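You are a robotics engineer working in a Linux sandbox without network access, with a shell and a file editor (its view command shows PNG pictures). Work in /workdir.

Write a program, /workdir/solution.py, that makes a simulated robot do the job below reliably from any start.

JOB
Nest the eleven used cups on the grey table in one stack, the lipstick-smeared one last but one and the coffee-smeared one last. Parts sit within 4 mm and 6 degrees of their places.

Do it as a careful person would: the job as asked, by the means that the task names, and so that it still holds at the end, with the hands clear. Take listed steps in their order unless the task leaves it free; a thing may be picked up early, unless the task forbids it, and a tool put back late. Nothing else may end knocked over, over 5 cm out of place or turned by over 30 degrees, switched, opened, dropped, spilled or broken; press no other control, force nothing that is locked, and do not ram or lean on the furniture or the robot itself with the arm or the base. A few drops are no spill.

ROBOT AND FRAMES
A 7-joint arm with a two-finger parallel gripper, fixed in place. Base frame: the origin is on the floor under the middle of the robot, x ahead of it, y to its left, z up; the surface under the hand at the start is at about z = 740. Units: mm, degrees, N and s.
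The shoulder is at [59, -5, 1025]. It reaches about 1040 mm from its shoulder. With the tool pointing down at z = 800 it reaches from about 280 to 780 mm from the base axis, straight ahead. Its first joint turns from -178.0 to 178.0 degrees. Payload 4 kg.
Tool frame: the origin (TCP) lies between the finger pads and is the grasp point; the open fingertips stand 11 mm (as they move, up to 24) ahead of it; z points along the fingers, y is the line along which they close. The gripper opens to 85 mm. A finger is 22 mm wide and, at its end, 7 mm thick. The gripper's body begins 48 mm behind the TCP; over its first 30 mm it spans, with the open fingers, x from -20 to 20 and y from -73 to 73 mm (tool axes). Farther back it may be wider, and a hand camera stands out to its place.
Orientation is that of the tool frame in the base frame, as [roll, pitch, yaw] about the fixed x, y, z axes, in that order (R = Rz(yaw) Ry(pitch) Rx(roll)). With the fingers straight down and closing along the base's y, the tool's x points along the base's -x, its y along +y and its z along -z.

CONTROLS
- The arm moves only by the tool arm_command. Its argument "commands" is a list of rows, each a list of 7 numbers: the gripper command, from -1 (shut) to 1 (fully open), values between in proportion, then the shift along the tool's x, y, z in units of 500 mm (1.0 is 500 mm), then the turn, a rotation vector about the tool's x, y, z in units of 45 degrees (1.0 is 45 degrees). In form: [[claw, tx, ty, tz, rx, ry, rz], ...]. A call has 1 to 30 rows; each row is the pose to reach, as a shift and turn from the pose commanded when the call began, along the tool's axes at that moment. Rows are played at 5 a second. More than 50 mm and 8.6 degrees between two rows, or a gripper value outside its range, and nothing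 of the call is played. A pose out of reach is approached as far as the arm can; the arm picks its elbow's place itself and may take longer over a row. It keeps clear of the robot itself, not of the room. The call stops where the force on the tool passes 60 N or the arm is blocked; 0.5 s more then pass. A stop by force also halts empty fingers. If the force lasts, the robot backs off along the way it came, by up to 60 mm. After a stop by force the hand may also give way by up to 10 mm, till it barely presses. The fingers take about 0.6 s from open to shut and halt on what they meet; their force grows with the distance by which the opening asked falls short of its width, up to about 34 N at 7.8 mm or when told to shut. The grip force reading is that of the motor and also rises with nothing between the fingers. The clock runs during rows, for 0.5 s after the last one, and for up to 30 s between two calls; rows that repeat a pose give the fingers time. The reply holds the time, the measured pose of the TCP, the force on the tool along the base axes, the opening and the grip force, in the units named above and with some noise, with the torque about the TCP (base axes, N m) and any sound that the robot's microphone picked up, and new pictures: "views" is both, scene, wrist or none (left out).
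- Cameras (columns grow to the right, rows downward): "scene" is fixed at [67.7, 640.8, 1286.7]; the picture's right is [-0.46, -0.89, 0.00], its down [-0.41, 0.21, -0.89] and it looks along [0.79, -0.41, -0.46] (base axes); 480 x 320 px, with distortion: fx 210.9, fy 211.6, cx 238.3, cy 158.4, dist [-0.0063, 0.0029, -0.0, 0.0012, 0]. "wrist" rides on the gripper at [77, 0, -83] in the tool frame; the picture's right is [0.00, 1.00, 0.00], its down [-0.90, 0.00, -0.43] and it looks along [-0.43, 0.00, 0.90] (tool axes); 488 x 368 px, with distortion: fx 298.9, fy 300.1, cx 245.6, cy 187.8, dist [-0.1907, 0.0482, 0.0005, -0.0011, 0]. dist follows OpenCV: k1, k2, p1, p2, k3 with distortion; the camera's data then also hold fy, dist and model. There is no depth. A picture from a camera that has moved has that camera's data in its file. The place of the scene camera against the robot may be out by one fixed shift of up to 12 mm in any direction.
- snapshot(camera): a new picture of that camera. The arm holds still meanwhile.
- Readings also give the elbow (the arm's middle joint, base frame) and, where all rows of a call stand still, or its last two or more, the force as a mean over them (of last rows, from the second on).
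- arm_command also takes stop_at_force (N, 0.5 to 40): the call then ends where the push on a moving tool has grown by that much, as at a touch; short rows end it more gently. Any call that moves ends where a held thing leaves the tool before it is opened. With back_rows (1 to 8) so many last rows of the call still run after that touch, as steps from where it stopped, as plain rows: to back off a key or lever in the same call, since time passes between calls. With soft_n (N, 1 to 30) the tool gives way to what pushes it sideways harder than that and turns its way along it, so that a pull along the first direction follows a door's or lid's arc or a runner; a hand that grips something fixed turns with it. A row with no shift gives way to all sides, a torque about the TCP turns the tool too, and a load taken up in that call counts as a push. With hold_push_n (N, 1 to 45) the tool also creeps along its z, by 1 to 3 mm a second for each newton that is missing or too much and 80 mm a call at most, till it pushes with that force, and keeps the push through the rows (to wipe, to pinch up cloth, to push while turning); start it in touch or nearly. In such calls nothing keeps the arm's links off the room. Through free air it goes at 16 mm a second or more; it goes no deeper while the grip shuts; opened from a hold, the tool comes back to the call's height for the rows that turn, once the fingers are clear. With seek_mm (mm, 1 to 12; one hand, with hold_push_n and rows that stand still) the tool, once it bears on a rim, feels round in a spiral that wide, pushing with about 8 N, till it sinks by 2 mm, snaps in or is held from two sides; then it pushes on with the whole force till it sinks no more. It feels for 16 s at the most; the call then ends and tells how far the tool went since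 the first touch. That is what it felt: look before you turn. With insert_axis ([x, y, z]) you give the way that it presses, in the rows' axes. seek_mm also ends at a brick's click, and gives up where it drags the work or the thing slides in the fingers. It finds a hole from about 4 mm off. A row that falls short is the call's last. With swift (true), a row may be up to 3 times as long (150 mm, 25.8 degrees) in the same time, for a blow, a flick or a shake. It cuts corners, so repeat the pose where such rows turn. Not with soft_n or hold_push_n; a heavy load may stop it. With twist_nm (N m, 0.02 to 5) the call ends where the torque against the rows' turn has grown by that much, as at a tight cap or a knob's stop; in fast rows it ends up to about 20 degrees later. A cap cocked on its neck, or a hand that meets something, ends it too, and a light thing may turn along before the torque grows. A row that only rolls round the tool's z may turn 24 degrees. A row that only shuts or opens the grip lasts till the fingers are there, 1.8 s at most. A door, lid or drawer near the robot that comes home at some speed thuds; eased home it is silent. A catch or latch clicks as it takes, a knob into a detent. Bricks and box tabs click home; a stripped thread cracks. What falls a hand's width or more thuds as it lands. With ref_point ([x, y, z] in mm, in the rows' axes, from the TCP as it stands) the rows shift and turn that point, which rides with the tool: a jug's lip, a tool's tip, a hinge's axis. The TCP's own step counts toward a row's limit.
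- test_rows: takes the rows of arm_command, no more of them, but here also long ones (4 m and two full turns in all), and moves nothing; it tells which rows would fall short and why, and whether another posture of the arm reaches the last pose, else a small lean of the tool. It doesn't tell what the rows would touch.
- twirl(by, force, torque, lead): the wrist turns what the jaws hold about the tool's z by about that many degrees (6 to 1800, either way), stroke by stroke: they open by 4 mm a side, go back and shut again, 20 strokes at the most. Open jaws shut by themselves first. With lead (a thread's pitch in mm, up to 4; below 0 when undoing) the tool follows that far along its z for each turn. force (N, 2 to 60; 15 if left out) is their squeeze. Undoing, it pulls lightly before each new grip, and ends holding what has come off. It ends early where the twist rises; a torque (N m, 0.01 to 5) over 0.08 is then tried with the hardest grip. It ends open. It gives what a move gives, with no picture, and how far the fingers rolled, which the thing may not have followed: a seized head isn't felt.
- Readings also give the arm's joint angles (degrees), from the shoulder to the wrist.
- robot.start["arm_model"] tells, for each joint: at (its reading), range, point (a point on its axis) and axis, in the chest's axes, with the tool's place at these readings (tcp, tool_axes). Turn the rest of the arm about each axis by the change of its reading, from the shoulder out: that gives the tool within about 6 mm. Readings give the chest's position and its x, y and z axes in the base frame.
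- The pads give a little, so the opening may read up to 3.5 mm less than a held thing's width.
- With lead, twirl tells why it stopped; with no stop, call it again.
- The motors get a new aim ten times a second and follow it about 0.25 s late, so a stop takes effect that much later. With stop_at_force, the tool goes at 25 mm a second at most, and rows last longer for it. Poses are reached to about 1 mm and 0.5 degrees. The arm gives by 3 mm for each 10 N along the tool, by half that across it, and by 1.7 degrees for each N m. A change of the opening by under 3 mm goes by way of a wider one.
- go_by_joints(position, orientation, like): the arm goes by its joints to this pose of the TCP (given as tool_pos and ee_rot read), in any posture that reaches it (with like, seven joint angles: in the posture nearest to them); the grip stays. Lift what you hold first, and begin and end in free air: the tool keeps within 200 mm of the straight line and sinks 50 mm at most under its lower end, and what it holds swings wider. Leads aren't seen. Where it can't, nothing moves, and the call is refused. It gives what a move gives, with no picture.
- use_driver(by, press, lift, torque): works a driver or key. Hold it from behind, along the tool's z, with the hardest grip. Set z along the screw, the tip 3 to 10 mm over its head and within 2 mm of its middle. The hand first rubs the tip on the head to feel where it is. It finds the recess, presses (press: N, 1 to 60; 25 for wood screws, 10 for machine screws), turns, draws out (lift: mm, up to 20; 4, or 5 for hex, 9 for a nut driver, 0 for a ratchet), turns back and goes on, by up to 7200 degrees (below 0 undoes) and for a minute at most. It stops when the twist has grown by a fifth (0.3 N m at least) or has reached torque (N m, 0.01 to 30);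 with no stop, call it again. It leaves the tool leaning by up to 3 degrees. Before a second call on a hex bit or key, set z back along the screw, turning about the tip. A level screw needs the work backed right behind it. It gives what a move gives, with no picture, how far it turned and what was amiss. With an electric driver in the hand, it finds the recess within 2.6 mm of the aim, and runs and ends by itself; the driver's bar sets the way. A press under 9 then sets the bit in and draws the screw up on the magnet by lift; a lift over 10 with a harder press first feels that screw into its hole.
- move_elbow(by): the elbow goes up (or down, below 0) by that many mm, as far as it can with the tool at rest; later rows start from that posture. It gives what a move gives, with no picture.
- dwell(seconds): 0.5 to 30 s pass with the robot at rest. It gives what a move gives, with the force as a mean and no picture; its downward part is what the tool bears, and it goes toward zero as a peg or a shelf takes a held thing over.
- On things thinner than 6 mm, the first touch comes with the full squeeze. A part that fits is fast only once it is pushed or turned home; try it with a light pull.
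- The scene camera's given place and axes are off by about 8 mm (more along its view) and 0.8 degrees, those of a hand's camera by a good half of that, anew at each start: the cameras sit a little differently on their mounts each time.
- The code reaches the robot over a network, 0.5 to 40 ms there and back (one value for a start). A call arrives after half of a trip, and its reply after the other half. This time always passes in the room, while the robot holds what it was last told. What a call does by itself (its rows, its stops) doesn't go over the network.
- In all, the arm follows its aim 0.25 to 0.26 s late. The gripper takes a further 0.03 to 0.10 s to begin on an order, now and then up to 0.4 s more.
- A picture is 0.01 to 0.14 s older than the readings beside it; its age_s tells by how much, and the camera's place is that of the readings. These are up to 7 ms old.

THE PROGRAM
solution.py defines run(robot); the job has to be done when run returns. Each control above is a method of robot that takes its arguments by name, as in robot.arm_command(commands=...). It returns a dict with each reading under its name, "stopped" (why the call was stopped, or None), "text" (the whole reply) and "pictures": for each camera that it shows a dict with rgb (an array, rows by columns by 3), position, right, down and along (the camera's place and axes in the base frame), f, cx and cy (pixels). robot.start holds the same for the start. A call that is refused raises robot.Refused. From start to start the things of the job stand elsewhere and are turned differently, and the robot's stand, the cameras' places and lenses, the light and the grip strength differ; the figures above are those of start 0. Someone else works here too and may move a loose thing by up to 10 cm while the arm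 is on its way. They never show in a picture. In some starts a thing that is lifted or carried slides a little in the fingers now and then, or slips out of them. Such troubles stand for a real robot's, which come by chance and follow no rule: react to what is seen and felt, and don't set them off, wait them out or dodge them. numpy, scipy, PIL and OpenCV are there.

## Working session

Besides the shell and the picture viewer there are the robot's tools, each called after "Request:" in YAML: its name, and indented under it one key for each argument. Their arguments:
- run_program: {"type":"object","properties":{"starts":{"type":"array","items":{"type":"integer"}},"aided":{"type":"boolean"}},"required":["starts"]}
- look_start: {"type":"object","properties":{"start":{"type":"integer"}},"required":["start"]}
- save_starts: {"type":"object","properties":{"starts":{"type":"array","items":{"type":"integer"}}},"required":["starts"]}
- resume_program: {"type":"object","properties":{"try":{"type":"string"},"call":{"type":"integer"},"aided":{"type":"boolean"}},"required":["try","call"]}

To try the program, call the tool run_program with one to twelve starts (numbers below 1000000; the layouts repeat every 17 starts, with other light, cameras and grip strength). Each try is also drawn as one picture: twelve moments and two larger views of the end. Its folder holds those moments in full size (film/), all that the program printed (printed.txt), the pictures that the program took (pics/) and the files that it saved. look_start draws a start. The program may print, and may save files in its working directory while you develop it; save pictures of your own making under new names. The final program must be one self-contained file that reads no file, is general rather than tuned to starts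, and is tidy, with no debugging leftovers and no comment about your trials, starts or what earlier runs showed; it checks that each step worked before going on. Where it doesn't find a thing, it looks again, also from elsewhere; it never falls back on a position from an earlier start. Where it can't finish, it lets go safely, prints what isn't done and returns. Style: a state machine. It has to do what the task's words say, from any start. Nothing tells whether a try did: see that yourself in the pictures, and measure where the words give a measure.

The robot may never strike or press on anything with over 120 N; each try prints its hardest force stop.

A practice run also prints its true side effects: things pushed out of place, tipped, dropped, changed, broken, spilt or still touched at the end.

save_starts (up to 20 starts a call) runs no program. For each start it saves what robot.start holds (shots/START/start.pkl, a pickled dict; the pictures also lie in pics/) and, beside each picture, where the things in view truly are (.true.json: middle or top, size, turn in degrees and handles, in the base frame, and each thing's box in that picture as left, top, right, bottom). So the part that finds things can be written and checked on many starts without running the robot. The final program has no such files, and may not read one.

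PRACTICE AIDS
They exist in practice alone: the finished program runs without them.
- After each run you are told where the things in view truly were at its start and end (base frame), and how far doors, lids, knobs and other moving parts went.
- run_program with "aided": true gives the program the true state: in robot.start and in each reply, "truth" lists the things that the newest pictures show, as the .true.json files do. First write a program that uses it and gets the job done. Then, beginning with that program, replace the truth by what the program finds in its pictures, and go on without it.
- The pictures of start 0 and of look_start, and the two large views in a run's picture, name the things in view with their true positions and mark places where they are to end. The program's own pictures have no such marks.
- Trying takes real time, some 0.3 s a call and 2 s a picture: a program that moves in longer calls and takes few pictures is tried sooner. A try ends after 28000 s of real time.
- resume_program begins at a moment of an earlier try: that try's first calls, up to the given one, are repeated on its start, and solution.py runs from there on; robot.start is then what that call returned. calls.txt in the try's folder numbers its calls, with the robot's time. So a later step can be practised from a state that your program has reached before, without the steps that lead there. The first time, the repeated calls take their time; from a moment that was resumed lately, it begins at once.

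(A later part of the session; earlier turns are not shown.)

View /tmp/sc1.png

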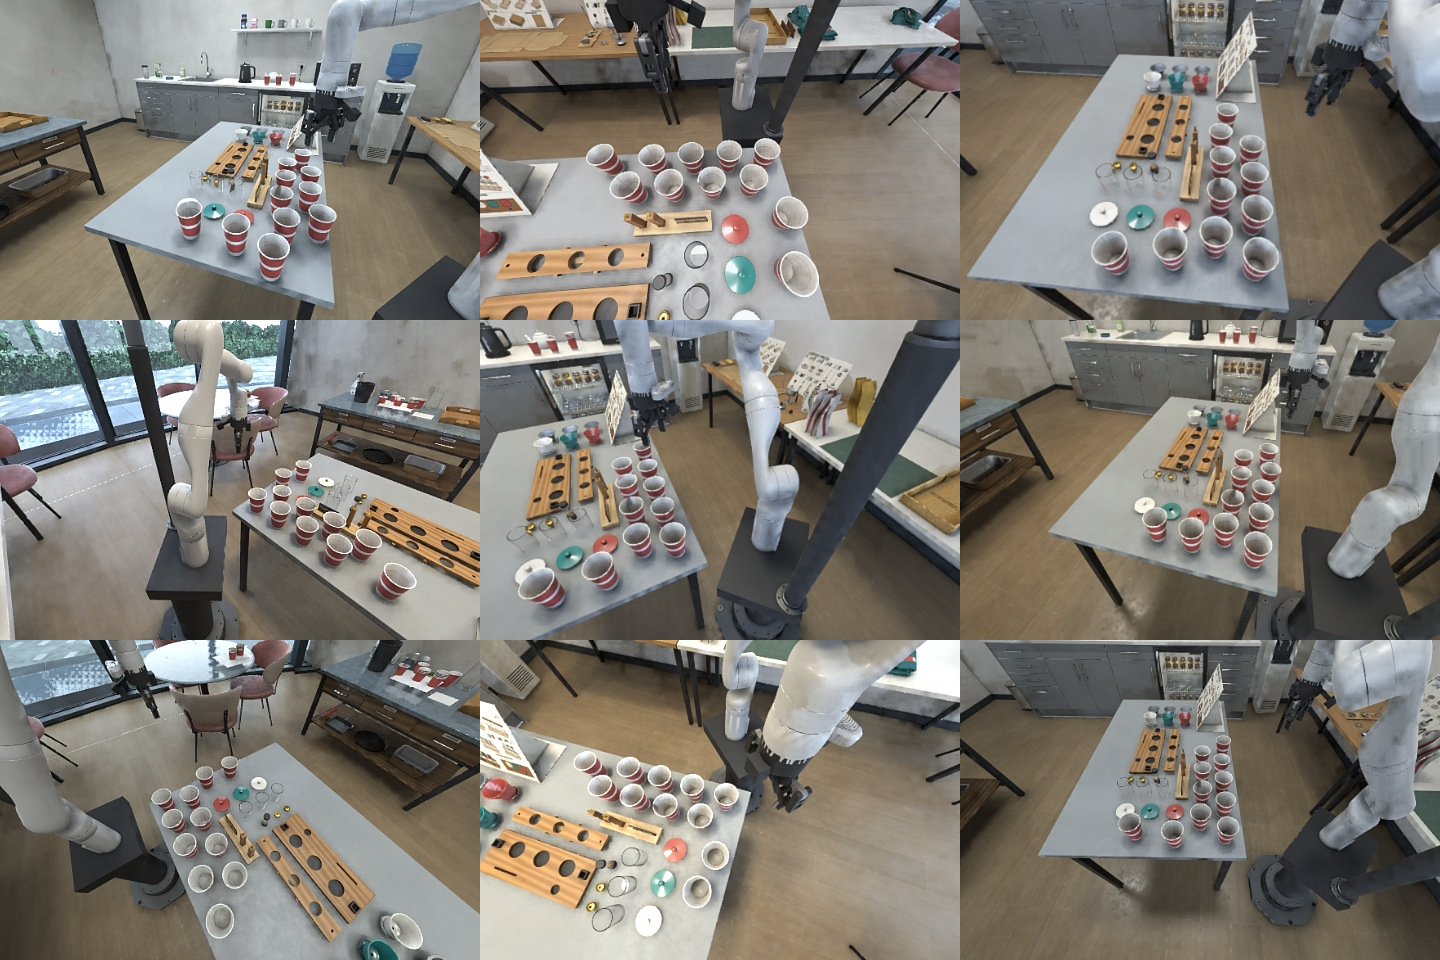

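View /tmp/w1.png

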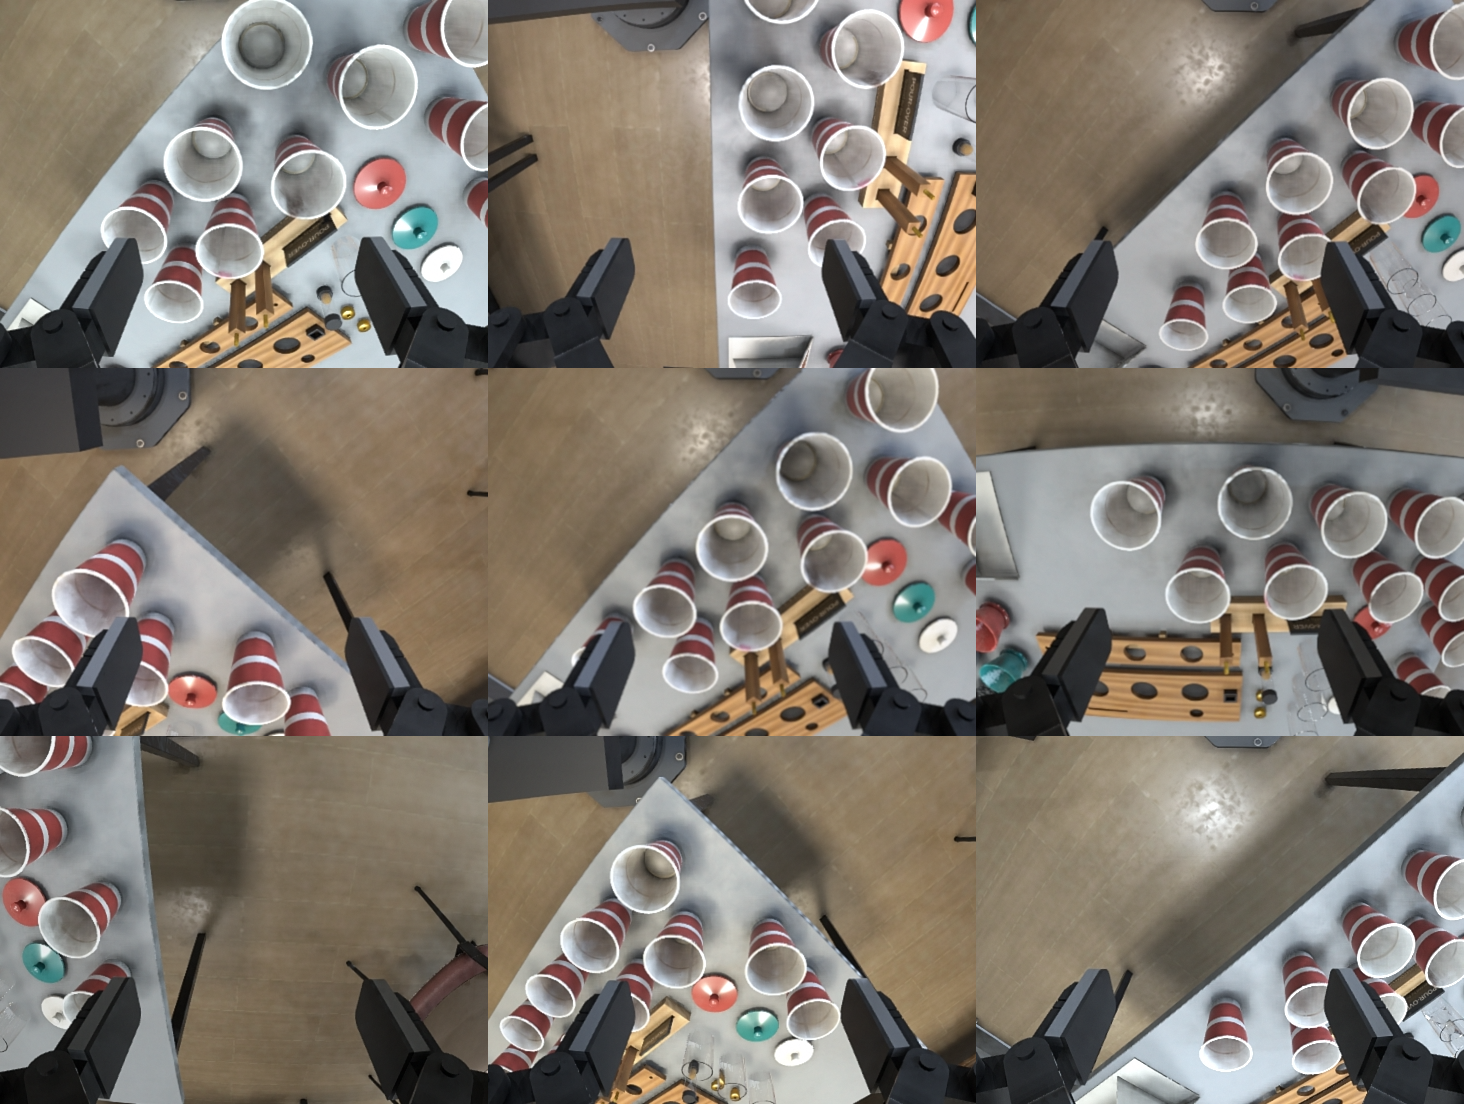

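View /tmp/sc2.png

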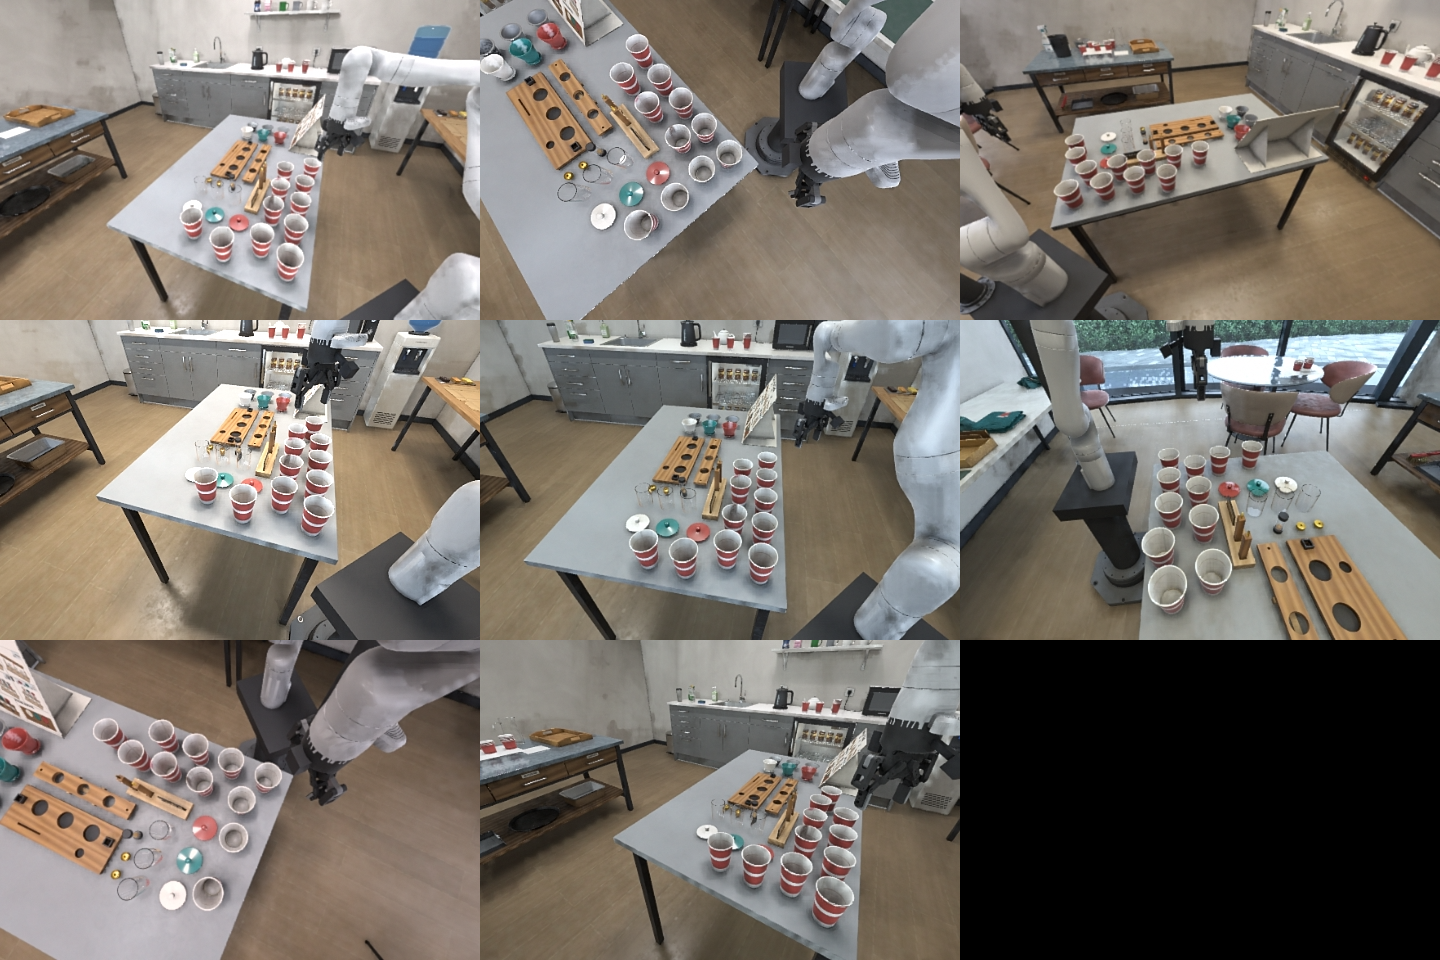

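View /tmp/w2.png

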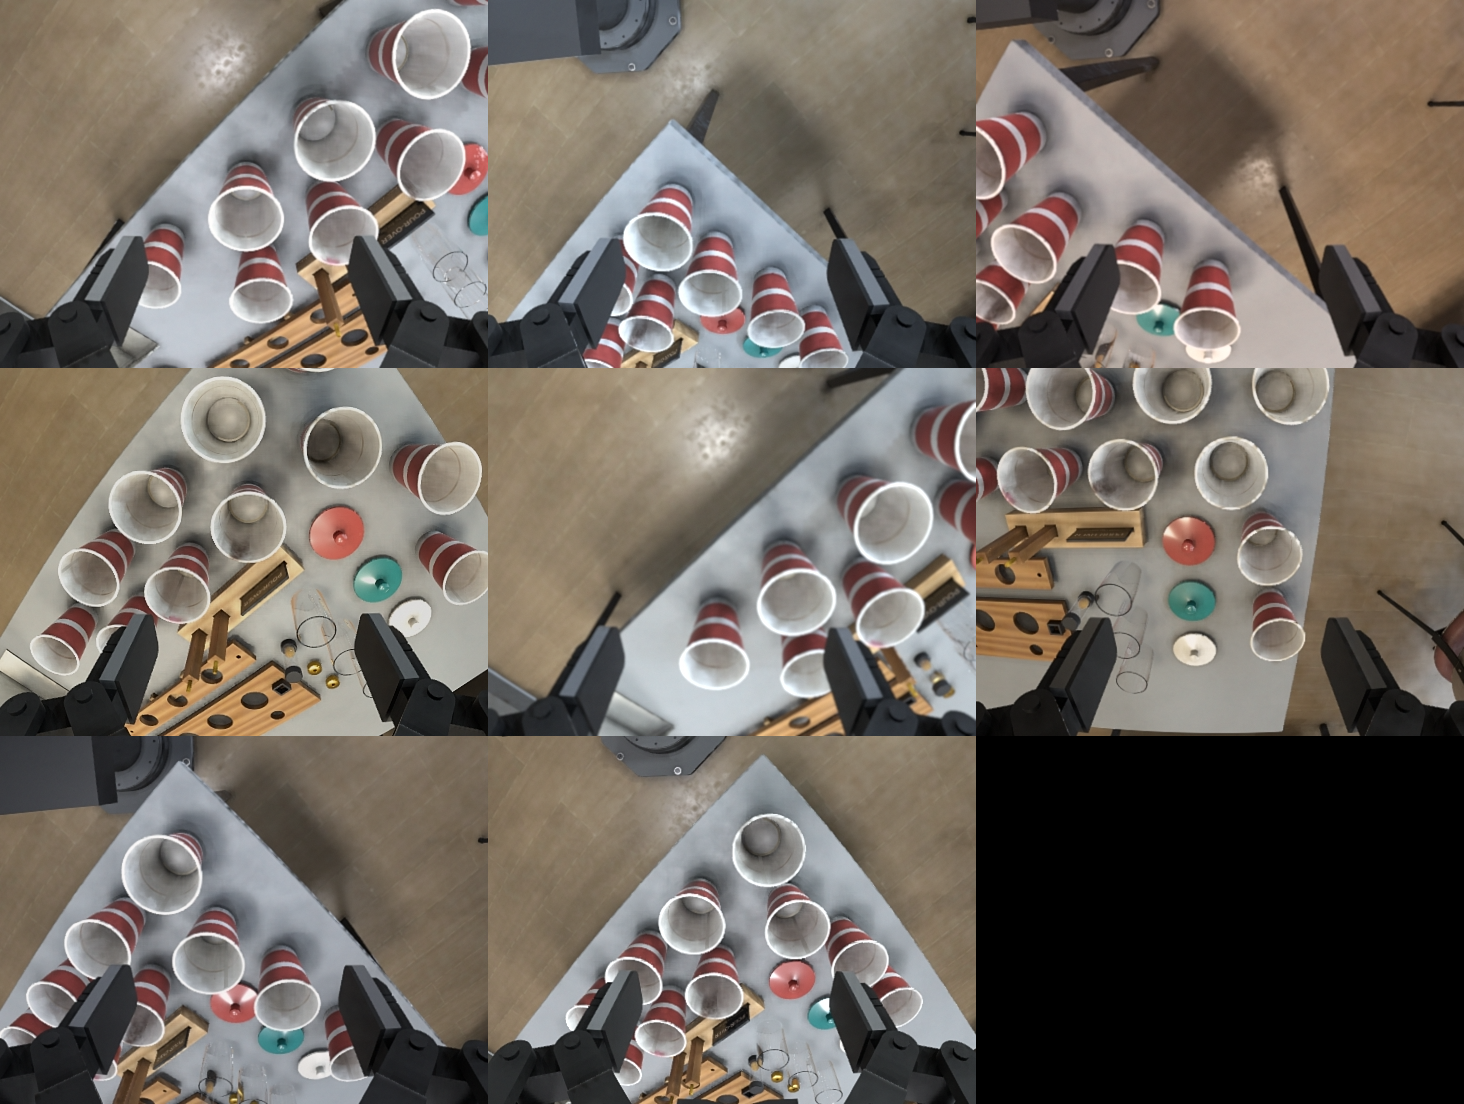

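```bash
cd /workdir; python3 -c "
import cv2
a=cv2.imread('shots/0/pics/000_wrist.png')
cv2.imwrite('/tmp/z.png',cv2.resize(a[0:330,90:430],None,fx=4,fy=4,interpolation=cv2.INTER_CUBIC))
"
```

```text
(no output)
```

View /tmp/z.png

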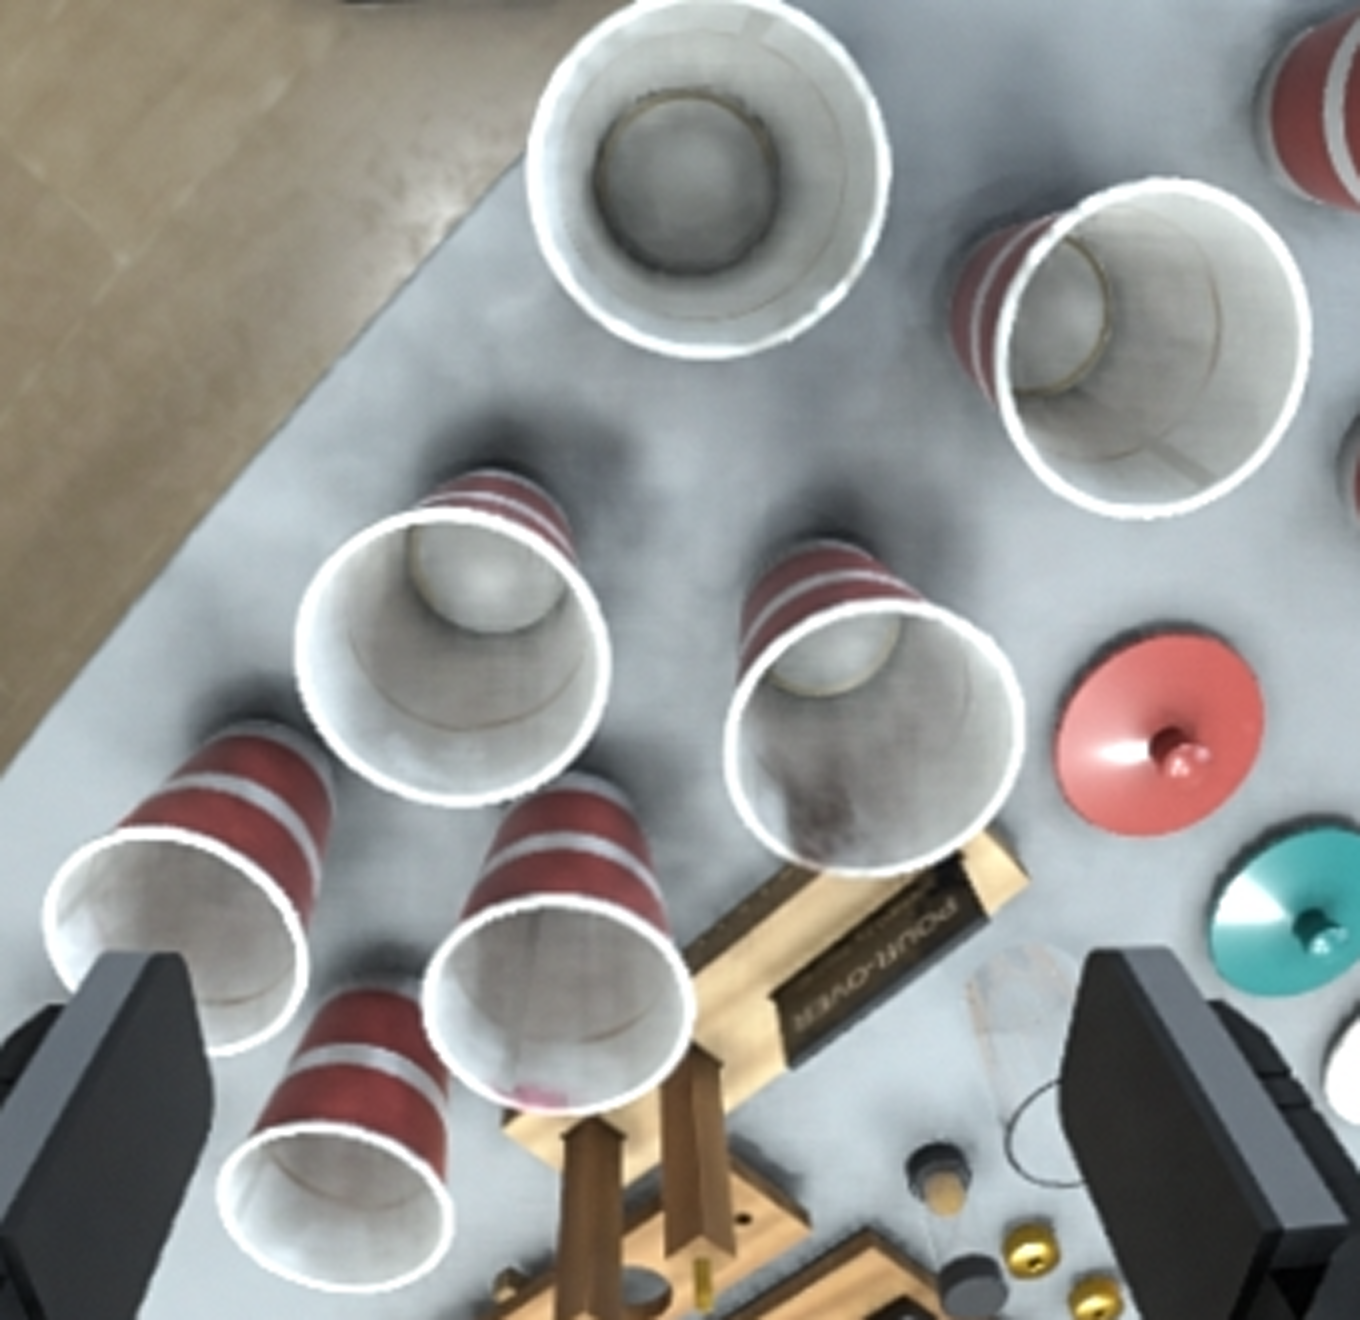

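```bash
mkdir -p /workdir/dev; cd /workdir/dev; cat > lib.py <<'E'
import numpy as np, pickle
from scipy.spatial.transform import Rotation as Rot
EZ=np.array([0,0,1.])
def unit(v): v=np.asarray(v,float); return v/np.linalg.norm(v)
def hor(deg): a=np.radians(deg); return np.array([np.cos(a),np.sin(a),0])
def frame(y,z):
    z=unit(z); y=unit(y-z*(y@z)); return np.column_stack([np.cross(y,z),y,z])
def down(xaz,tilt=0):
    x=hor(xaz); R=frame(np.cross(-EZ,x),-EZ)
    return R@Rot.from_euler('y',tilt,degrees=True).as_matrix()
class Arm:
    def __init__(s,robot):
        s.r=robot; s.last=robot.start; s.grip=85.; s.log=[]
    @property
    def p(s): return np.array(s.last['tool_pos'],float)
    @property
    def R(s): return Rot.from_euler('xyz',s.last['ee_rot'],degrees=True).as_matrix()
    def note(s,rep,tag):
        s.last=rep if 'tool_pos' in rep else s.last
        print(tag,'|',' '.join(f"{k}={rep.get(k)}" for k in('clock','tool_pos','ee_rot','force','torque','opening','grip_force','joint angles','stopped')))
        if rep.get('stopped') or 'sound' in rep['text'] or 'hear' in rep['text']: print(rep['text'])
        return rep
    def go(s,poses,grip=None,step=40,turn=8,tag='go',hold=0,**kw):
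        if grip is not None: s.grip=grip
        seq=[];p,R=s.p,s.R
        for q,Q in poses:
            q=np.asarray(q,float); rv=Rot.from_matrix(R.T@Q).as_rotvec()
            n=int(max(1,np.ceil(np.linalg.norm(q-p)/step),np.ceil(np.degrees(np.linalg.norm(rv))/turn)))
            for i in range(1,n+1): seq.append((p+(q-p)*i/n,R@Rot.from_rotvec(rv*i/n).as_matrix()))
            p,R=q,Q
        seq+=[seq[-1]]*hold
        while seq:
            p0,R0=s.p,s.R
            k=0;rows=[]
            for q,Q in seq[:30]:
                rv=np.degrees(Rot.from_matrix(R0.T@Q).as_rotvec())
                if np.linalg.norm(rv)>170: break
                rows.append([s.grip/42.5-1,*(R0.T@(q-p0)/500),*(rv/45)])
            seq=seq[len(rows):]
            rep=s.note(s.r.arm_command(commands=[[float(v) for v in r] for r in rows],**kw),tag)
            if rep['stopped']: break
        return rep
    def jaws(s,mm,n=1):
        s.grip=mm
        return s.note(s.r.arm_command(commands=[[mm/42.5-1,0,0,0,0,0,0]]*n),f'jaws {mm}')
    def snap(s,cam='wrist',tag=''):
        rep=s.r.snapshot(camera=cam)
        s.log.append(dict(tag=tag,cam=cam,pic=rep['pictures'][cam],p=s.p,R=s.R,opening=s.last['opening'],truth=rep.get('truth')))
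        return rep
    def save(s): pickle.dump(s.log,open('log.pkl','wb'))
    def joints(s,p,R,like):
        e=Rot.from_matrix(R).as_euler('xyz',degrees=True)
        return s.note(s.r.go_by_joints(position=[float(v) for v in p],orientation=[float(v) for v in e],like=like),'joints')
def near(truth,xy):
    c=[t for t in truth if 'cup' in t['name']]
    return sorted(c,key=lambda t:np.hypot(t['centre'][0]-xy[0],t['centre'][1]-xy[1]))
def pinch(c,top,phi,depth,alpha=6.5,side=1):
    n=hor(phi);a=np.radians(alpha)
    z=-(EZ*np.cos(a)+n*np.sin(a)); R=frame(side*n,z)
    rim=np.array([c[0],c[1],top])+n*39.5
    return rim+z*(depth-24),R
E
cat > e1.py <<'E'
def run(robot):
    a=Arm(robot)
    try: exp(a,robot)
    finally: a.save()
def show(rep,xy,n=2):
    for t in near(rep['truth'],xy)[:n]: print('   TRUE',{k:t[k] for k in('name','centre','tilt','yaw','foot_top_z')})
def exp(a,robot):
    print(robot.start.keys())
    a.joints([480,250,1080],down(120),[30,20,0,80,0,80,90])
    rep=a.snap(tag='s1'); print(rep.keys()); print(rep['text'])
    A=(432,286);B=(395,175);C=(513,110)
    p,R=pinch(A,848,210,18,side=1)
    print(R.round(2))
    a.go([(p+[0,0,90],R)],grip=30); show(a.snap(tag='pre'),A,1)
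    a.go([(p,R)],step=20); a.snap(tag='at')
    a.jaws(0); show(a.snap(tag='shut'),A,1)
    a.go([(p+[0,0,20],R)],step=10); show(a.snap(tag='lift20'),A,1)
    a.go([(p+[0,0,140],R)],step=30,hold=3); rep=a.snap(tag='lift'); show(rep,A,1); a.snap('scene')
    d=np.array([B[0]-A[0],B[1]-A[1],0])
    a.go([(p+d+[0,0,140],R)]); show(a.snap(tag='over'),B,2)
    a.go([(p+d+[0,0,50],R)],step=20); show(a.snap(tag='in'),B,2)
    a.go([(p+d+[0,0,5],R)],step=3,stop_at_force=2); show(a.snap(tag='touch'),B,2)
    a.jaws(20); show(a.snap(tag='rel'),B,2)
    a.go([(a.p+[0,0,140],R)]); show(a.snap(tag='up'),B,2); a.snap('scene')
    # inside grip
    R=down(120); p=np.array([C[0],C[1],848+2.])
    a.go([(p+[0,0,150],R)],grip=40); show(a.snap(tag='pre2'),C,1)
    a.go([(p,R)],step=20); a.snap(tag='at2')
    for mm in (55,60,64,68,74): a.jaws(mm,3); show(a.snap(tag='open%d'%mm),C,1)
    a.go([(p+[0,0,20],R)],step=10); show(a.snap(tag='lift20'),C,1)
    a.go([(p+[0,0,150],R)],step=30,hold=3); show(a.snap(tag='lift'),C,1)
    d=np.array([B[0]-C[0],B[1]-C[1],0])
    a.go([(p+d+[0,0,150],R)]); show(a.snap(tag='over'),B,3)
    a.go([(p+d+[0,0,50],R)],step=20); show(a.snap(tag='in'),B,3)
    a.go([(p+d+[0,0,0],R)],step=3,stop_at_force=2); show(a.snap(tag='touch'),B,3)
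    a.jaws(40); show(a.snap(tag='rel'),B,3)
    a.go([(a.p+[0,0,140],R)]); show(a.snap(tag='up'),B,3); a.snap('scene')
E
cat lib.py e1.py > ../solution.py
```

```text
(no output)
```

Request:
run_program:
  starts: [0]
  aided: true

```text
start 0: the program crashed; ended at 9 s after 4 calls; force stops 0; side effects: none; picture: runs/002_start0/film.png
truly, at the start (base frame, mm): white-banded paper cup middle [432.0, 286.0, 794.0], turned 51.0 degrees; white-banded paper cup middle [395.0, 175.0, 794.0], turned -136.0 degrees; white-banded paper cup middle [758.0, -79.0, 794.0], turned 96.0 degrees; white-banded paper cup middle [513.0, 110.0, 794.0], turned 180.0 degrees; white-banded paper cup middle [476.0, 436.0, 794.0], turned -139.0 degrees; white-banded paper cup middle [604.0, 19.0, 794.0], turned -87.0 degrees; white-banded paper cup middle [714.0, 54.0, 794.0], turned -41.0 degrees; white-banded paper cup middle [362.0, 385.0, 794.0], turned 36.0 degrees; white-banded paper cup middle [598.0, 541.0, 794.0], turned 148.0 degrees; lipstick-smeared banded cup middle [626.0, 135.0, 794.0], turned -15.0 degrees; coffee-smeared banded cup middle [537.0, 223.0, 794.0], turned -15.0 degrees; menu sign middle [653.0, 245.0, 776.0], turned 135.0 degrees; square post middle [718.0, 180.0, 815.0], turned 135.0 degrees; parts holder middle [693.0, 205.0, 752.0], turned 135.0 degrees; square post middle [757.0, 141.0, 815.0], turned 135.0 degrees; red dripper lid middle [581.0, 355.0, 757.0], turned 135.0 degrees
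truly, at the end (base frame, mm): white-banded paper cup middle [432.0, 286.0, 794.0], turned 51.0 degrees; white-banded paper cup middle [395.0, 175.0, 794.0], turned -136.0 degrees; white-banded paper cup middle [758.0, -79.0, 794.0], turned 96.0 degrees; white-banded paper cup middle [513.0, 110.0, 794.0], turned 180.0 degrees; white-banded paper cup middle [476.0, 436.0, 794.0], turned -139.0 degrees; white-banded paper cup middle [604.0, 19.0, 794.0], turned -87.0 degrees; white-banded paper cup middle [714.0, 54.0, 794.0], turned -41.0 degrees; white-banded paper cup middle [362.0, 385.0, 794.0], turned 36.0 degrees; white-banded paper cup middle [598.0, 541.0, 794.0], turned 148.0 degrees; lipstick-smeared banded cup middle [626.0, 135.0, 794.0], turned -15.0 degrees; coffee-smeared banded cup middle [537.0, 223.0, 794.0], turned -15.0 degrees; red dripper lid middle [581.0, 355.0, 757.0], turned 135.0 degrees; menu sign middle [653.0, 245.0, 776.0], turned 135.0 degrees; coffee glass middle [704.0, 322.0, 781.0], turned 135.0 degrees; square post middle [718.0, 180.0, 815.0], turned 135.0 degrees; parts holder middle [693.0, 205.0, 752.0], turned 135.0 degrees
dict_keys(['stopped', 'text', 'clock', 'tool_pos', 'ee_rot', 'force', 'torque', 'opening', 'grip_force', 'joint angles', 'elbow', 'chest position', 'chest axes', 'truth', 'pictures', 'arm_model'])
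joints | clock=3.3 tool_pos=[480.2, 250.4, 1079.9] ee_rot=[-180.0, 0.2, 120.1] force=[-0.6, 0.8, -0.2] torque=[0.01, -0.03, 0.01] opening=85.2 grip_force=0.0 joint angles=[36.1, 24.6, 8.8, 68.8, -3.4, 86.9, 92.3] stopped=None
dict_keys(['stopped', 'text', 'taken', 'truth', 'pictures'])
taken
[[ 0.5  -0.86  0.1 ]
 [-0.87 -0.5   0.06]
 [ 0.   -0.11 -0.99]]
go | clock=8.5 tool_pos=[404.0, 263.6, 955.9] ee_rot=[-173.3, 1.4, -76.9] force=[-0.5, -0.7, -0.4] torque=[0.01, -0.02, -0.01] opening=30.0 grip_force=0.2 joint angles=[1.2, 79.0, -122.0, 102.0, 78.2, 117.4, 175.3] stopped=None
Traceback (most recent call last):
  File "solution.py", line 64, in run
    try: exp(a,robot)
         ~~~^^^^^^^^^
  File "solution.py", line 75, in exp
    a.go([(p+[0,0,90],R)],grip=30); show(a.snap(tag='pre'),A,1)
    ~~~~^^^^^^^^^^^^^^^^^^^^^^^^^^
  File "solution.py", line 40, in go
    rep=s.note(s.r.arm_command(commands=[[float(v) for v in r] for r in rows],**kw),tag)
               ~~~~~~~~~~~~~~~^^^^^^^^^^^^^^^^^^^^^^^^^^^^^^^^^^^^^^^^^^^^^^^^^^^^^
Refused: row 1 steps farther than a row can; nothing moved
```

```bash
cd /workdir/dev; sed -i 's/side=1)$/side=-1)/' e1.py; grep -n side e1.py; cat lib.py e1.py > ../solution.py
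```

```text
12:    p,R=pinch(A,848,210,18,side=-1)
25:    # inside grip
```

Request:
run_program:
  starts: [0]
  aided: true

```text
start 0: the program ran to its end; ended at 46 s after 53 calls; force stops 0; side effects: none; picture: runs/003_start0/film.png
truly, at the start (base frame, mm): white-banded paper cup middle [432.0, 286.0, 794.0], turned 51.0 degrees; white-banded paper cup middle [395.0, 175.0, 794.0], turned -136.0 degrees; white-banded paper cup middle [758.0, -79.0, 794.0], turned 96.0 degrees; white-banded paper cup middle [513.0, 110.0, 794.0], turned 180.0 degrees; white-banded paper cup middle [476.0, 436.0, 794.0], turned -139.0 degrees; white-banded paper cup middle [604.0, 19.0, 794.0], turned -87.0 degrees; white-banded paper cup middle [714.0, 54.0, 794.0], turned -41.0 degrees; white-banded paper cup middle [362.0, 385.0, 794.0], turned 36.0 degrees; white-banded paper cup middle [598.0, 541.0, 794.0], turned 148.0 degrees; lipstick-smeared banded cup middle [626.0, 135.0, 794.0], turned -15.0 degrees; coffee-smeared banded cup middle [537.0, 223.0, 794.0], turned -15.0 degrees; menu sign middle [653.0, 245.0, 776.0], turned 135.0 degrees; square post middle [718.0, 180.0, 815.0], turned 135.0 degrees; parts holder middle [693.0, 205.0, 752.0], turned 135.0 degrees; square post middle [757.0, 141.0, 815.0], turned 135.0 degrees; red dripper lid middle [581.0, 355.0, 757.0], turned 135.0 degrees
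truly, at the end (base frame, mm): white-banded paper cup middle [380.0, 166.0, 801.0], turned 51.0 degrees; white-banded paper cup middle [380.0, 166.0, 794.0], turned -134.0 degrees; white-banded paper cup middle [758.0, -79.0, 794.0], turned 96.0 degrees; white-banded paper cup middle [515.0, 105.0, 794.0], turned -179.0 degrees; white-banded paper cup middle [476.0, 436.0, 794.0], turned -139.0 degrees; white-banded paper cup middle [604.0, 19.0, 794.0], turned -87.0 degrees; white-banded paper cup middle [714.0, 54.0, 794.0], turned -41.0 degrees; white-banded paper cup middle [362.0, 385.0, 794.0], turned 36.0 degrees; white-banded paper cup middle [598.0, 541.0, 794.0], turned 148.0 degrees; lipstick-smeared banded cup middle [626.0, 135.0, 794.0], turned -15.0 degrees; coffee-smeared banded cup middle [537.0, 223.0, 794.0], turned -15.0 degrees; menu sign middle [653.0, 245.0, 776.0], turned 135.0 degrees; red dripper lid middle [581.0, 355.0, 757.0], turned 135.0 degrees; square post middle [718.0, 180.0, 815.0], turned 135.0 degrees; parts holder middle [693.0, 205.0, 752.0], turned 135.0 degrees; coffee glass middle [704.0, 322.0, 781.0], turned 135.0 degrees
t=[-179.8, 0.0, 120.2] force=[-0.5, 0.0, 0.6] torque=[-0.01, 0.03, 0.01] opening=74.1 grip_force=0.6 joint angles=[35.6, 23.3, 10.8, 114.7, -6.3, 42.8, 99.2] stopped=stopped in row 12: the force on the tool changed by as much as was asked; the commanded pose now lies on the row's line, as far along as the tool got
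clock: 43.2
tool_pos: [394.4, 174.7, 869.7]
ee_rot: [-179.8, 0.0, 120.2]
force: [-0.5, 0.0, 0.6]
torque: [-0.01, 0.03, 0.01]
opening: 74.1
grip_force: 0.6
joint angles: [35.6, 23.3, 10.8, 114.7, -6.3, 42.8, 99.2]
elbow: [200.7, 92.9, 1410.3]
joints allow a turn about the tool's z of: [340.0, -150.0]
chest position: [-0.1, -0.3, 1024.9]
chest axes: [[1.0, 0.0, 0.0], [0.0, 1.0, 0.0], [0.0, 0.0, 1.0]]
stopped in row 12: the force on the tool changed by as much as was asked; the commanded pose now lies on the row's line, as far along as the tool got
   TRUE {'name': 'white-banded paper cup', 'centre': [392.0, 172.0, 801.0], 'tilt': 0, 'yaw': 51.0, 'foot_top_z': [747.0, 856.0]}
   TRUE {'name': 'white-banded paper cup', 'centre': [392.0, 172.0, 794.0], 'tilt': 0, 'yaw': -134.0, 'foot_top_z': [740.0, 848.0]}
   TRUE {'name': 'white-banded paper cup', 'centre': [515.0, 105.0, 794.0], 'tilt': 0, 'yaw': -179.0, 'foot_top_z': [740.0, 848.0]}
jaws 40 | clock=44.2 tool_pos=[396.5, 176.8, 873.2] ee_rot=[179.5, 0.0, 120.1] force=[1.6, 0.2, 5.1] torque=[0.08, -0.12, -0.01] opening=40.3 grip_force=1.3 joint angles=[35.7, 22.8, 10.8, 114.5, -6.2, 42.7, 99.0] stopped=None
   TRUE {'name': 'white-banded paper cup', 'centre': [381.0, 166.0, 800.0], 'tilt': 1, 'yaw': 51.0, 'foot_top_z': [745.0, 855.0]}
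   TRUE {'name': 'white-banded paper cup', 'centre': [381.0, 166.0, 794.0], 'tilt': 1, 'yaw': -134.0, 'foot_top_z': [739.0, 848.0]}
   TRUE {'name': 'white-banded paper cup', 'centre': [515.0, 105.0, 794.0], 'tilt': 0, 'yaw': -179.0, 'foot_top_z': [740.0, 848.0]}
go | clock=45.5 tool_pos=[394.5, 176.0, 1011.2] ee_rot=[-179.6, -0.2, 119.6] force=[0.2, 1.1, -0.6] torque=[-0.07, 0.02, 0.0] opening=40.0 grip_force=0.0 joint angles=[36.0, 11.9, 10.5, 99.8, -2.5, 68.9, 94.9] stopped=None
   TRUE {'name': 'white-banded paper cup', 'centre': [380.0, 166.0, 801.0], 'tilt': 0, 'yaw': 51.0, 'foot_top_z': [747.0, 855.0]}
   TRUE {'name': 'white-banded paper cup', 'centre': [380.0, 166.0, 794.0], 'tilt': 0, 'yaw': -134.0, 'foot_top_z': [740.0, 848.0]}
   TRUE {'name': 'white-banded paper cup', 'centre': [515.0, 105.0, 794.0], 'tilt': 0, 'yaw': -179.0, 'foot_top_z': [740.0, 848.0]}
```

```bash
ls /workdir/runs/*; 
```

```text
/workdir/runs/002_start0:
calls.txt
film
film.png
log.pkl
pics
printed.txt
solution.py

/workdir/runs/003_start0:
calls.txt
film
film.png
log.pkl
pics
printed.txt
solution.py
```

```bash
cd /workdir/runs/003_start0; grep -E "\||TRUE" printed.txt | sed -e 's/joint angles.*stopped/ st/' -e "s/'name': 'white-banded paper cup', //" -e 's/torque=\[[^]]*\]//' | cut -c1-190; python3 -c "
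import pickle,cv2,numpy as np
L=pickle.load(open('log.pkl','rb'))
print([(i,l['tag']) for i,l in enumerate(L)])
W=[l for l in L if l['cam']=='wrist']
sel=[0,1,3,5,7,8,10,12,17]
ims=[]
for i in sel:
    im=W[i]['pic']['rgb'][:,:,::-1].copy(); cv2.putText(im,W[i]['tag'],(5,20),0,.7,(0,255,255),2); ims.append(im)
cv2.imwrite('/tmp/a.png',np.vstack([np.hstack(ims[i:i+3]) for i in (0,3,6)]))
"
```

```text
joints | clock=3.2 tool_pos=[479.6, 250.5, 1080.0] ee_rot=[179.9, -0.2, 120.1] force=[-0.6, 0.8, -0.2]  opening=85.2 grip_force=0.0  st=None
go | clock=4.6 tool_pos=[397.4, 264.0, 942.5] ee_rot=[173.7, 0.3, 119.9] force=[-0.3, -0.6, -0.3]  opening=30.0 grip_force=0.2  st=None
   TRUE {'centre': [432.0, 286.0, 794.0], 'tilt': 0, 'yaw': 51.0, 'foot_top_z': [740.0, 848.0]}
go | clock=6.2 tool_pos=[397.0, 266.0, 855.3] ee_rot=[173.5, 0.0, 119.8] force=[-0.2, 0.5, 0.1]  opening=30.0 grip_force=0.1  st=None
jaws 0 | clock=7.3 tool_pos=[397.2, 266.2, 856.3] ee_rot=[173.2, 0.0, 119.8] force=[1.0, 0.0, 2.0]  opening=4.7 grip_force=30.6  st=None
   TRUE {'centre': [431.0, 286.0, 794.0], 'tilt': 1, 'yaw': 51.0, 'foot_top_z': [740.0, 849.0]}
go | clock=8.3 tool_pos=[398.6, 265.6, 873.0] ee_rot=[173.5, 0.0, 120.3] force=[-0.4, -0.5, -0.8]  opening=4.7 grip_force=30.6  st=None
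   TRUE {'centre': [431.0, 285.0, 810.0], 'tilt': 2, 'yaw': 51.0, 'foot_top_z': [754.0, 866.0]}
go | clock=10.5 tool_pos=[396.7, 264.1, 995.4] ee_rot=[173.9, -0.2, 119.8] force=[-0.1, -0.1, -0.5]  opening=4.7 grip_force=30.8  st=None
   TRUE {'centre': [429.0, 283.0, 932.0], 'tilt': 3, 'yaw': 51.0, 'foot_top_z': [875.0, 988.0]}
go | clock=11.7 tool_pos=[358.3, 160.1, 990.5] ee_rot=[173.2, 0.0, 120.0] force=[-0.4, -0.9, -0.3]  opening=4.7 grip_force=30.6  st=None
   TRUE {'centre': [395.0, 175.0, 794.0], 'tilt': 0, 'yaw': -136.0, 'foot_top_z': [740.0, 848.0]}
   TRUE {'centre': [391.0, 179.0, 927.0], 'tilt': 2, 'yaw': 51.0, 'foot_top_z': [871.0, 983.0]}
go | clock=13.2 tool_pos=[362.4, 152.6, 905.4] ee_rot=[173.6, 0.0, 120.1] force=[0.2, 0.2, 0.1]  opening=4.7 grip_force=30.8  st=None
   TRUE {'centre': [394.0, 174.0, 794.0], 'tilt': 0, 'yaw': -136.0, 'foot_top_z': [740.0, 848.0]}
   TRUE {'centre': [395.0, 171.0, 842.0], 'tilt': 3, 'yaw': 51.0, 'foot_top_z': [785.0, 898.0]}
go | clock=16.4 tool_pos=[360.4, 153.4, 873.9] ee_rot=[173.6, 0.0, 120.1] force=[0.5, -0.4, 0.0]  opening=4.7 grip_force=30.7  st in row 13: the force on the tool changed by as much as was a
   TRUE {'centre': [393.0, 172.0, 811.0], 'tilt': 3, 'yaw': 51.0, 'foot_top_z': [754.0, 867.0]}
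   TRUE {'centre': [392.0, 172.0, 795.0], 'tilt': 1, 'yaw': -134.0, 'foot_top_z': [739.0, 850.0]}
jaws 20 | clock=17.4 tool_pos=[360.7, 154.5, 873.7] ee_rot=[173.6, 0.0, 120.1] force=[-0.3, 0.2, 0.2]  opening=20.0 grip_force=0.1  st=None
   TRUE {'centre': [392.0, 172.0, 801.0], 'tilt': 0, 'yaw': 51.0, 'foot_top_z': [747.0, 855.0]}
   TRUE {'centre': [392.0, 172.0, 794.0], 'tilt': 0, 'yaw': -134.0, 'foot_top_z': [740.0, 848.0]}
go | clock=18.7 tool_pos=[361.2, 153.7, 1013.0] ee_rot=[173.4, 0.0, 120.1] force=[0.4, 0.1, 0.1]  opening=20.0 grip_force=0.0  st=None
   TRUE {'centre': [392.0, 172.0, 801.0], 'tilt': 0, 'yaw': 51.0, 'foot_top_z': [747.0, 855.0]}
   TRUE {'centre': [392.0, 172.0, 794.0], 'tilt': 0, 'yaw': -134.0, 'foot_top_z': [740.0, 848.0]}
go | clock=20.3 tool_pos=[512.2, 110.3, 998.4] ee_rot=[-179.7, -0.1, 119.7] force=[0.2, 0.6, 0.3]  opening=40.2 grip_force=0.0  st=None
   TRUE {'centre': [513.0, 110.0, 794.0], 'tilt': 0, 'yaw': 180.0, 'foot_top_z': [740.0, 848.0]}
go | clock=22.4 tool_pos=[514.0, 110.1, 852.4] ee_rot=[179.9, 0.1, 120.3] force=[-0.5, -0.1, 0.5]  opening=40.2 grip_force=0.1  st=None
jaws 55 | clock=23.8 tool_pos=[514.0, 110.1, 852.3] ee_rot=[179.9, 0.1, 120.3] force=[0.5, 0.0, 0.0]  opening=55.0 grip_force=0.0  st=None
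   TRUE {'centre': [514.0, 110.0, 795.0], 'tilt': 1, 'yaw': -180.0, 'foot_top_z': [740.0, 850.0]}
jaws 60 | clock=25.2 tool_pos=[514.0, 110.1, 852.3] ee_rot=[179.9, 0.1, 120.3] force=[-0.2, 0.0, -0.5]  opening=60.7 grip_force=0.1  st=None
   TRUE {'centre': [514.0, 109.0, 796.0], 'tilt': 2, 'yaw': -180.0, 'foot_top_z': [740.0, 851.0]}
jaws 64 | clock=26.3 tool_pos=[514.0, 110.1, 852.3] ee_rot=[179.9, 0.1, 120.3] force=[0.9, -0.1, 0.1]  opening=65.6 grip_force=0.0  st=None
   TRUE {'centre': [515.0, 108.0, 797.0], 'tilt': 2, 'yaw': -180.0, 'foot_top_z': [741.0, 853.0]}
jaws 68 | clock=28.0 tool_pos=[513.7, 110.1, 852.5] ee_rot=[179.9, 0.1, 120.3] force=[-1.2, -0.3, 0.7]  opening=70.7 grip_force=0.1  st=None
   TRUE {'centre': [517.0, 104.0, 794.0], 'tilt': 0, 'yaw': -180.0, 'foot_top_z': [740.0, 848.0]}
jaws 74 | clock=34.0 tool_pos=[513.8, 110.0, 853.1] ee_rot=[179.9, 0.1, 120.3] force=[0.7, -0.3, 1.9]  opening=76.3 grip_force=0.1  st=None
   TRUE {'centre': [515.0, 106.0, 794.0], 'tilt': 0, 'yaw': -179.0, 'foot_top_z': [740.0, 848.0]}
go | clock=34.9 tool_pos=[512.8, 109.9, 868.9] ee_rot=[179.9, 0.1, 119.8] force=[-0.1, -0.1, 0.5]  opening=74.1 grip_force=0.0  st=None
   TRUE {'centre': [515.0, 105.0, 794.0], 'tilt': 0, 'yaw': -179.0, 'foot_top_z': [740.0, 848.0]}
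go | clock=37.1 tool_pos=[513.5, 109.3, 1000.3] ee_rot=[179.9, 0.1, 119.8] force=[-0.4, 0.1, -0.6]  opening=74.1 grip_force=0.2  st=None
   TRUE {'centre': [515.0, 105.0, 794.0], 'tilt': 0, 'yaw': -179.0, 'foot_top_z': [740.0, 848.0]}
go | clock=38.5 tool_pos=[394.9, 175.6, 1001.3] ee_rot=[180.0, 0.1, 120.2] force=[-0.2, 0.1, 0.9]  opening=74.1 grip_force=0.1  st=None
   TRUE {'centre': [392.0, 172.0, 801.0], 'tilt': 0, 'yaw': 51.0, 'foot_top_z': [747.0, 855.0]}
   TRUE {'centre': [392.0, 172.0, 794.0], 'tilt': 0, 'yaw': -134.0, 'foot_top_z': [740.0, 848.0]}
   TRUE {'centre': [515.0, 105.0, 794.0], 'tilt': 0, 'yaw': -179.0, 'foot_top_z': [740.0, 848.0]}
go | clock=40.2 tool_pos=[394.1, 174.8, 899.9] ee_rot=[-179.8, 0.0, 120.2] force=[0.0, -1.1, 0.3]  opening=74.1 grip_force=0.1  st=None
   TRUE {'centre': [392.0, 172.0, 801.0], 'tilt': 0, 'yaw': 51.0, 'foot_top_z': [747.0, 855.0]}
   TRUE {'centre': [392.0, 172.0, 794.0], 'tilt': 0, 'yaw': -134.0, 'foot_top_z': [740.0, 848.0]}
   TRUE {'centre': [515.0, 105.0, 794.0], 'tilt': 0, 'yaw': -179.0, 'foot_top_z': [740.0, 848.0]}
go | clock=43.2 tool_pos=[394.4, 174.7, 869.7] ee_rot=[-179.8, 0.0, 120.2] force=[-0.5, 0.0, 0.6]  opening=74.1 grip_force=0.6  st in row 12: the force on the tool changed by as much as was 
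   TRUE {'centre': [392.0, 172.0, 801.0], 'tilt': 0, 'yaw': 51.0, 'foot_top_z': [747.0, 856.0]}
   TRUE {'centre': [392.0, 172.0, 794.0], 'tilt': 0, 'yaw': -134.0, 'foot_top_z': [740.0, 848.0]}
   TRUE {'centre': [515.0, 105.0, 794.0], 'tilt': 0, 'yaw': -179.0, 'foot_top_z': [740.0, 848.0]}
jaws 40 | clock=44.2 tool_pos=[396.5, 176.8, 873.2] ee_rot=[179.5, 0.0, 120.1] force=[1.6, 0.2, 5.1]  opening=40.3 grip_force=1.3  st=None
   TRUE {'centre': [381.0, 166.0, 800.0], 'tilt': 1, 'yaw': 51.0, 'foot_top_z': [745.0, 855.0]}
   TRUE {'centre': [381.0, 166.0, 794.0], 'tilt': 1, 'yaw': -134.0, 'foot_top_z': [739.0, 848.0]}
   TRUE {'centre': [515.0, 105.0, 794.0], 'tilt': 0, 'yaw': -179.0, 'foot_top_z': [740.0, 848.0]}
go | clock=45.5 tool_pos=[394.5, 176.0, 1011.2] ee_rot=[-179.6, -0.2, 119.6] force=[0.2, 1.1, -0.6]  opening=40.0 grip_force=0.0  st=None
   TRUE {'centre': [380.0, 166.0, 801.0], 'tilt': 0, 'yaw': 51.0, 'foot_top_z': [747.0, 855.0]}
   TRUE {'centre': [380.0, 166.0, 794.0], 'tilt': 0, 'yaw': -134.0, 'foot_top_z': [740.0, 848.0]}
   TRUE {'centre': [515.0, 105.0, 794.0], 'tilt': 0, 'yaw': -179.0, 'foot_top_z': [740.0, 848.0]}
[(0, 's1'), (1, 'pre'), (2, 'at'), (3, 'shut'), (4, 'lift20'), (5, 'lift'), (6, ''), (7, 'over'), (8, 'in'), (9, 'touch'), (10, 'rel'), (11, 'up'), (12, ''), (13, 'pre2'), (14, 'at2'), (15, 'open55'), (16, 'open60'), (17, 'open64'), (18, 'open68'), (19, 'open74'), (20, 'lift20'), (21, 'lift'), (22, 'over'), (23, 'in'), (24, 'touch'), (25, 'rel'), (26, 'up'), (27, '')]
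```

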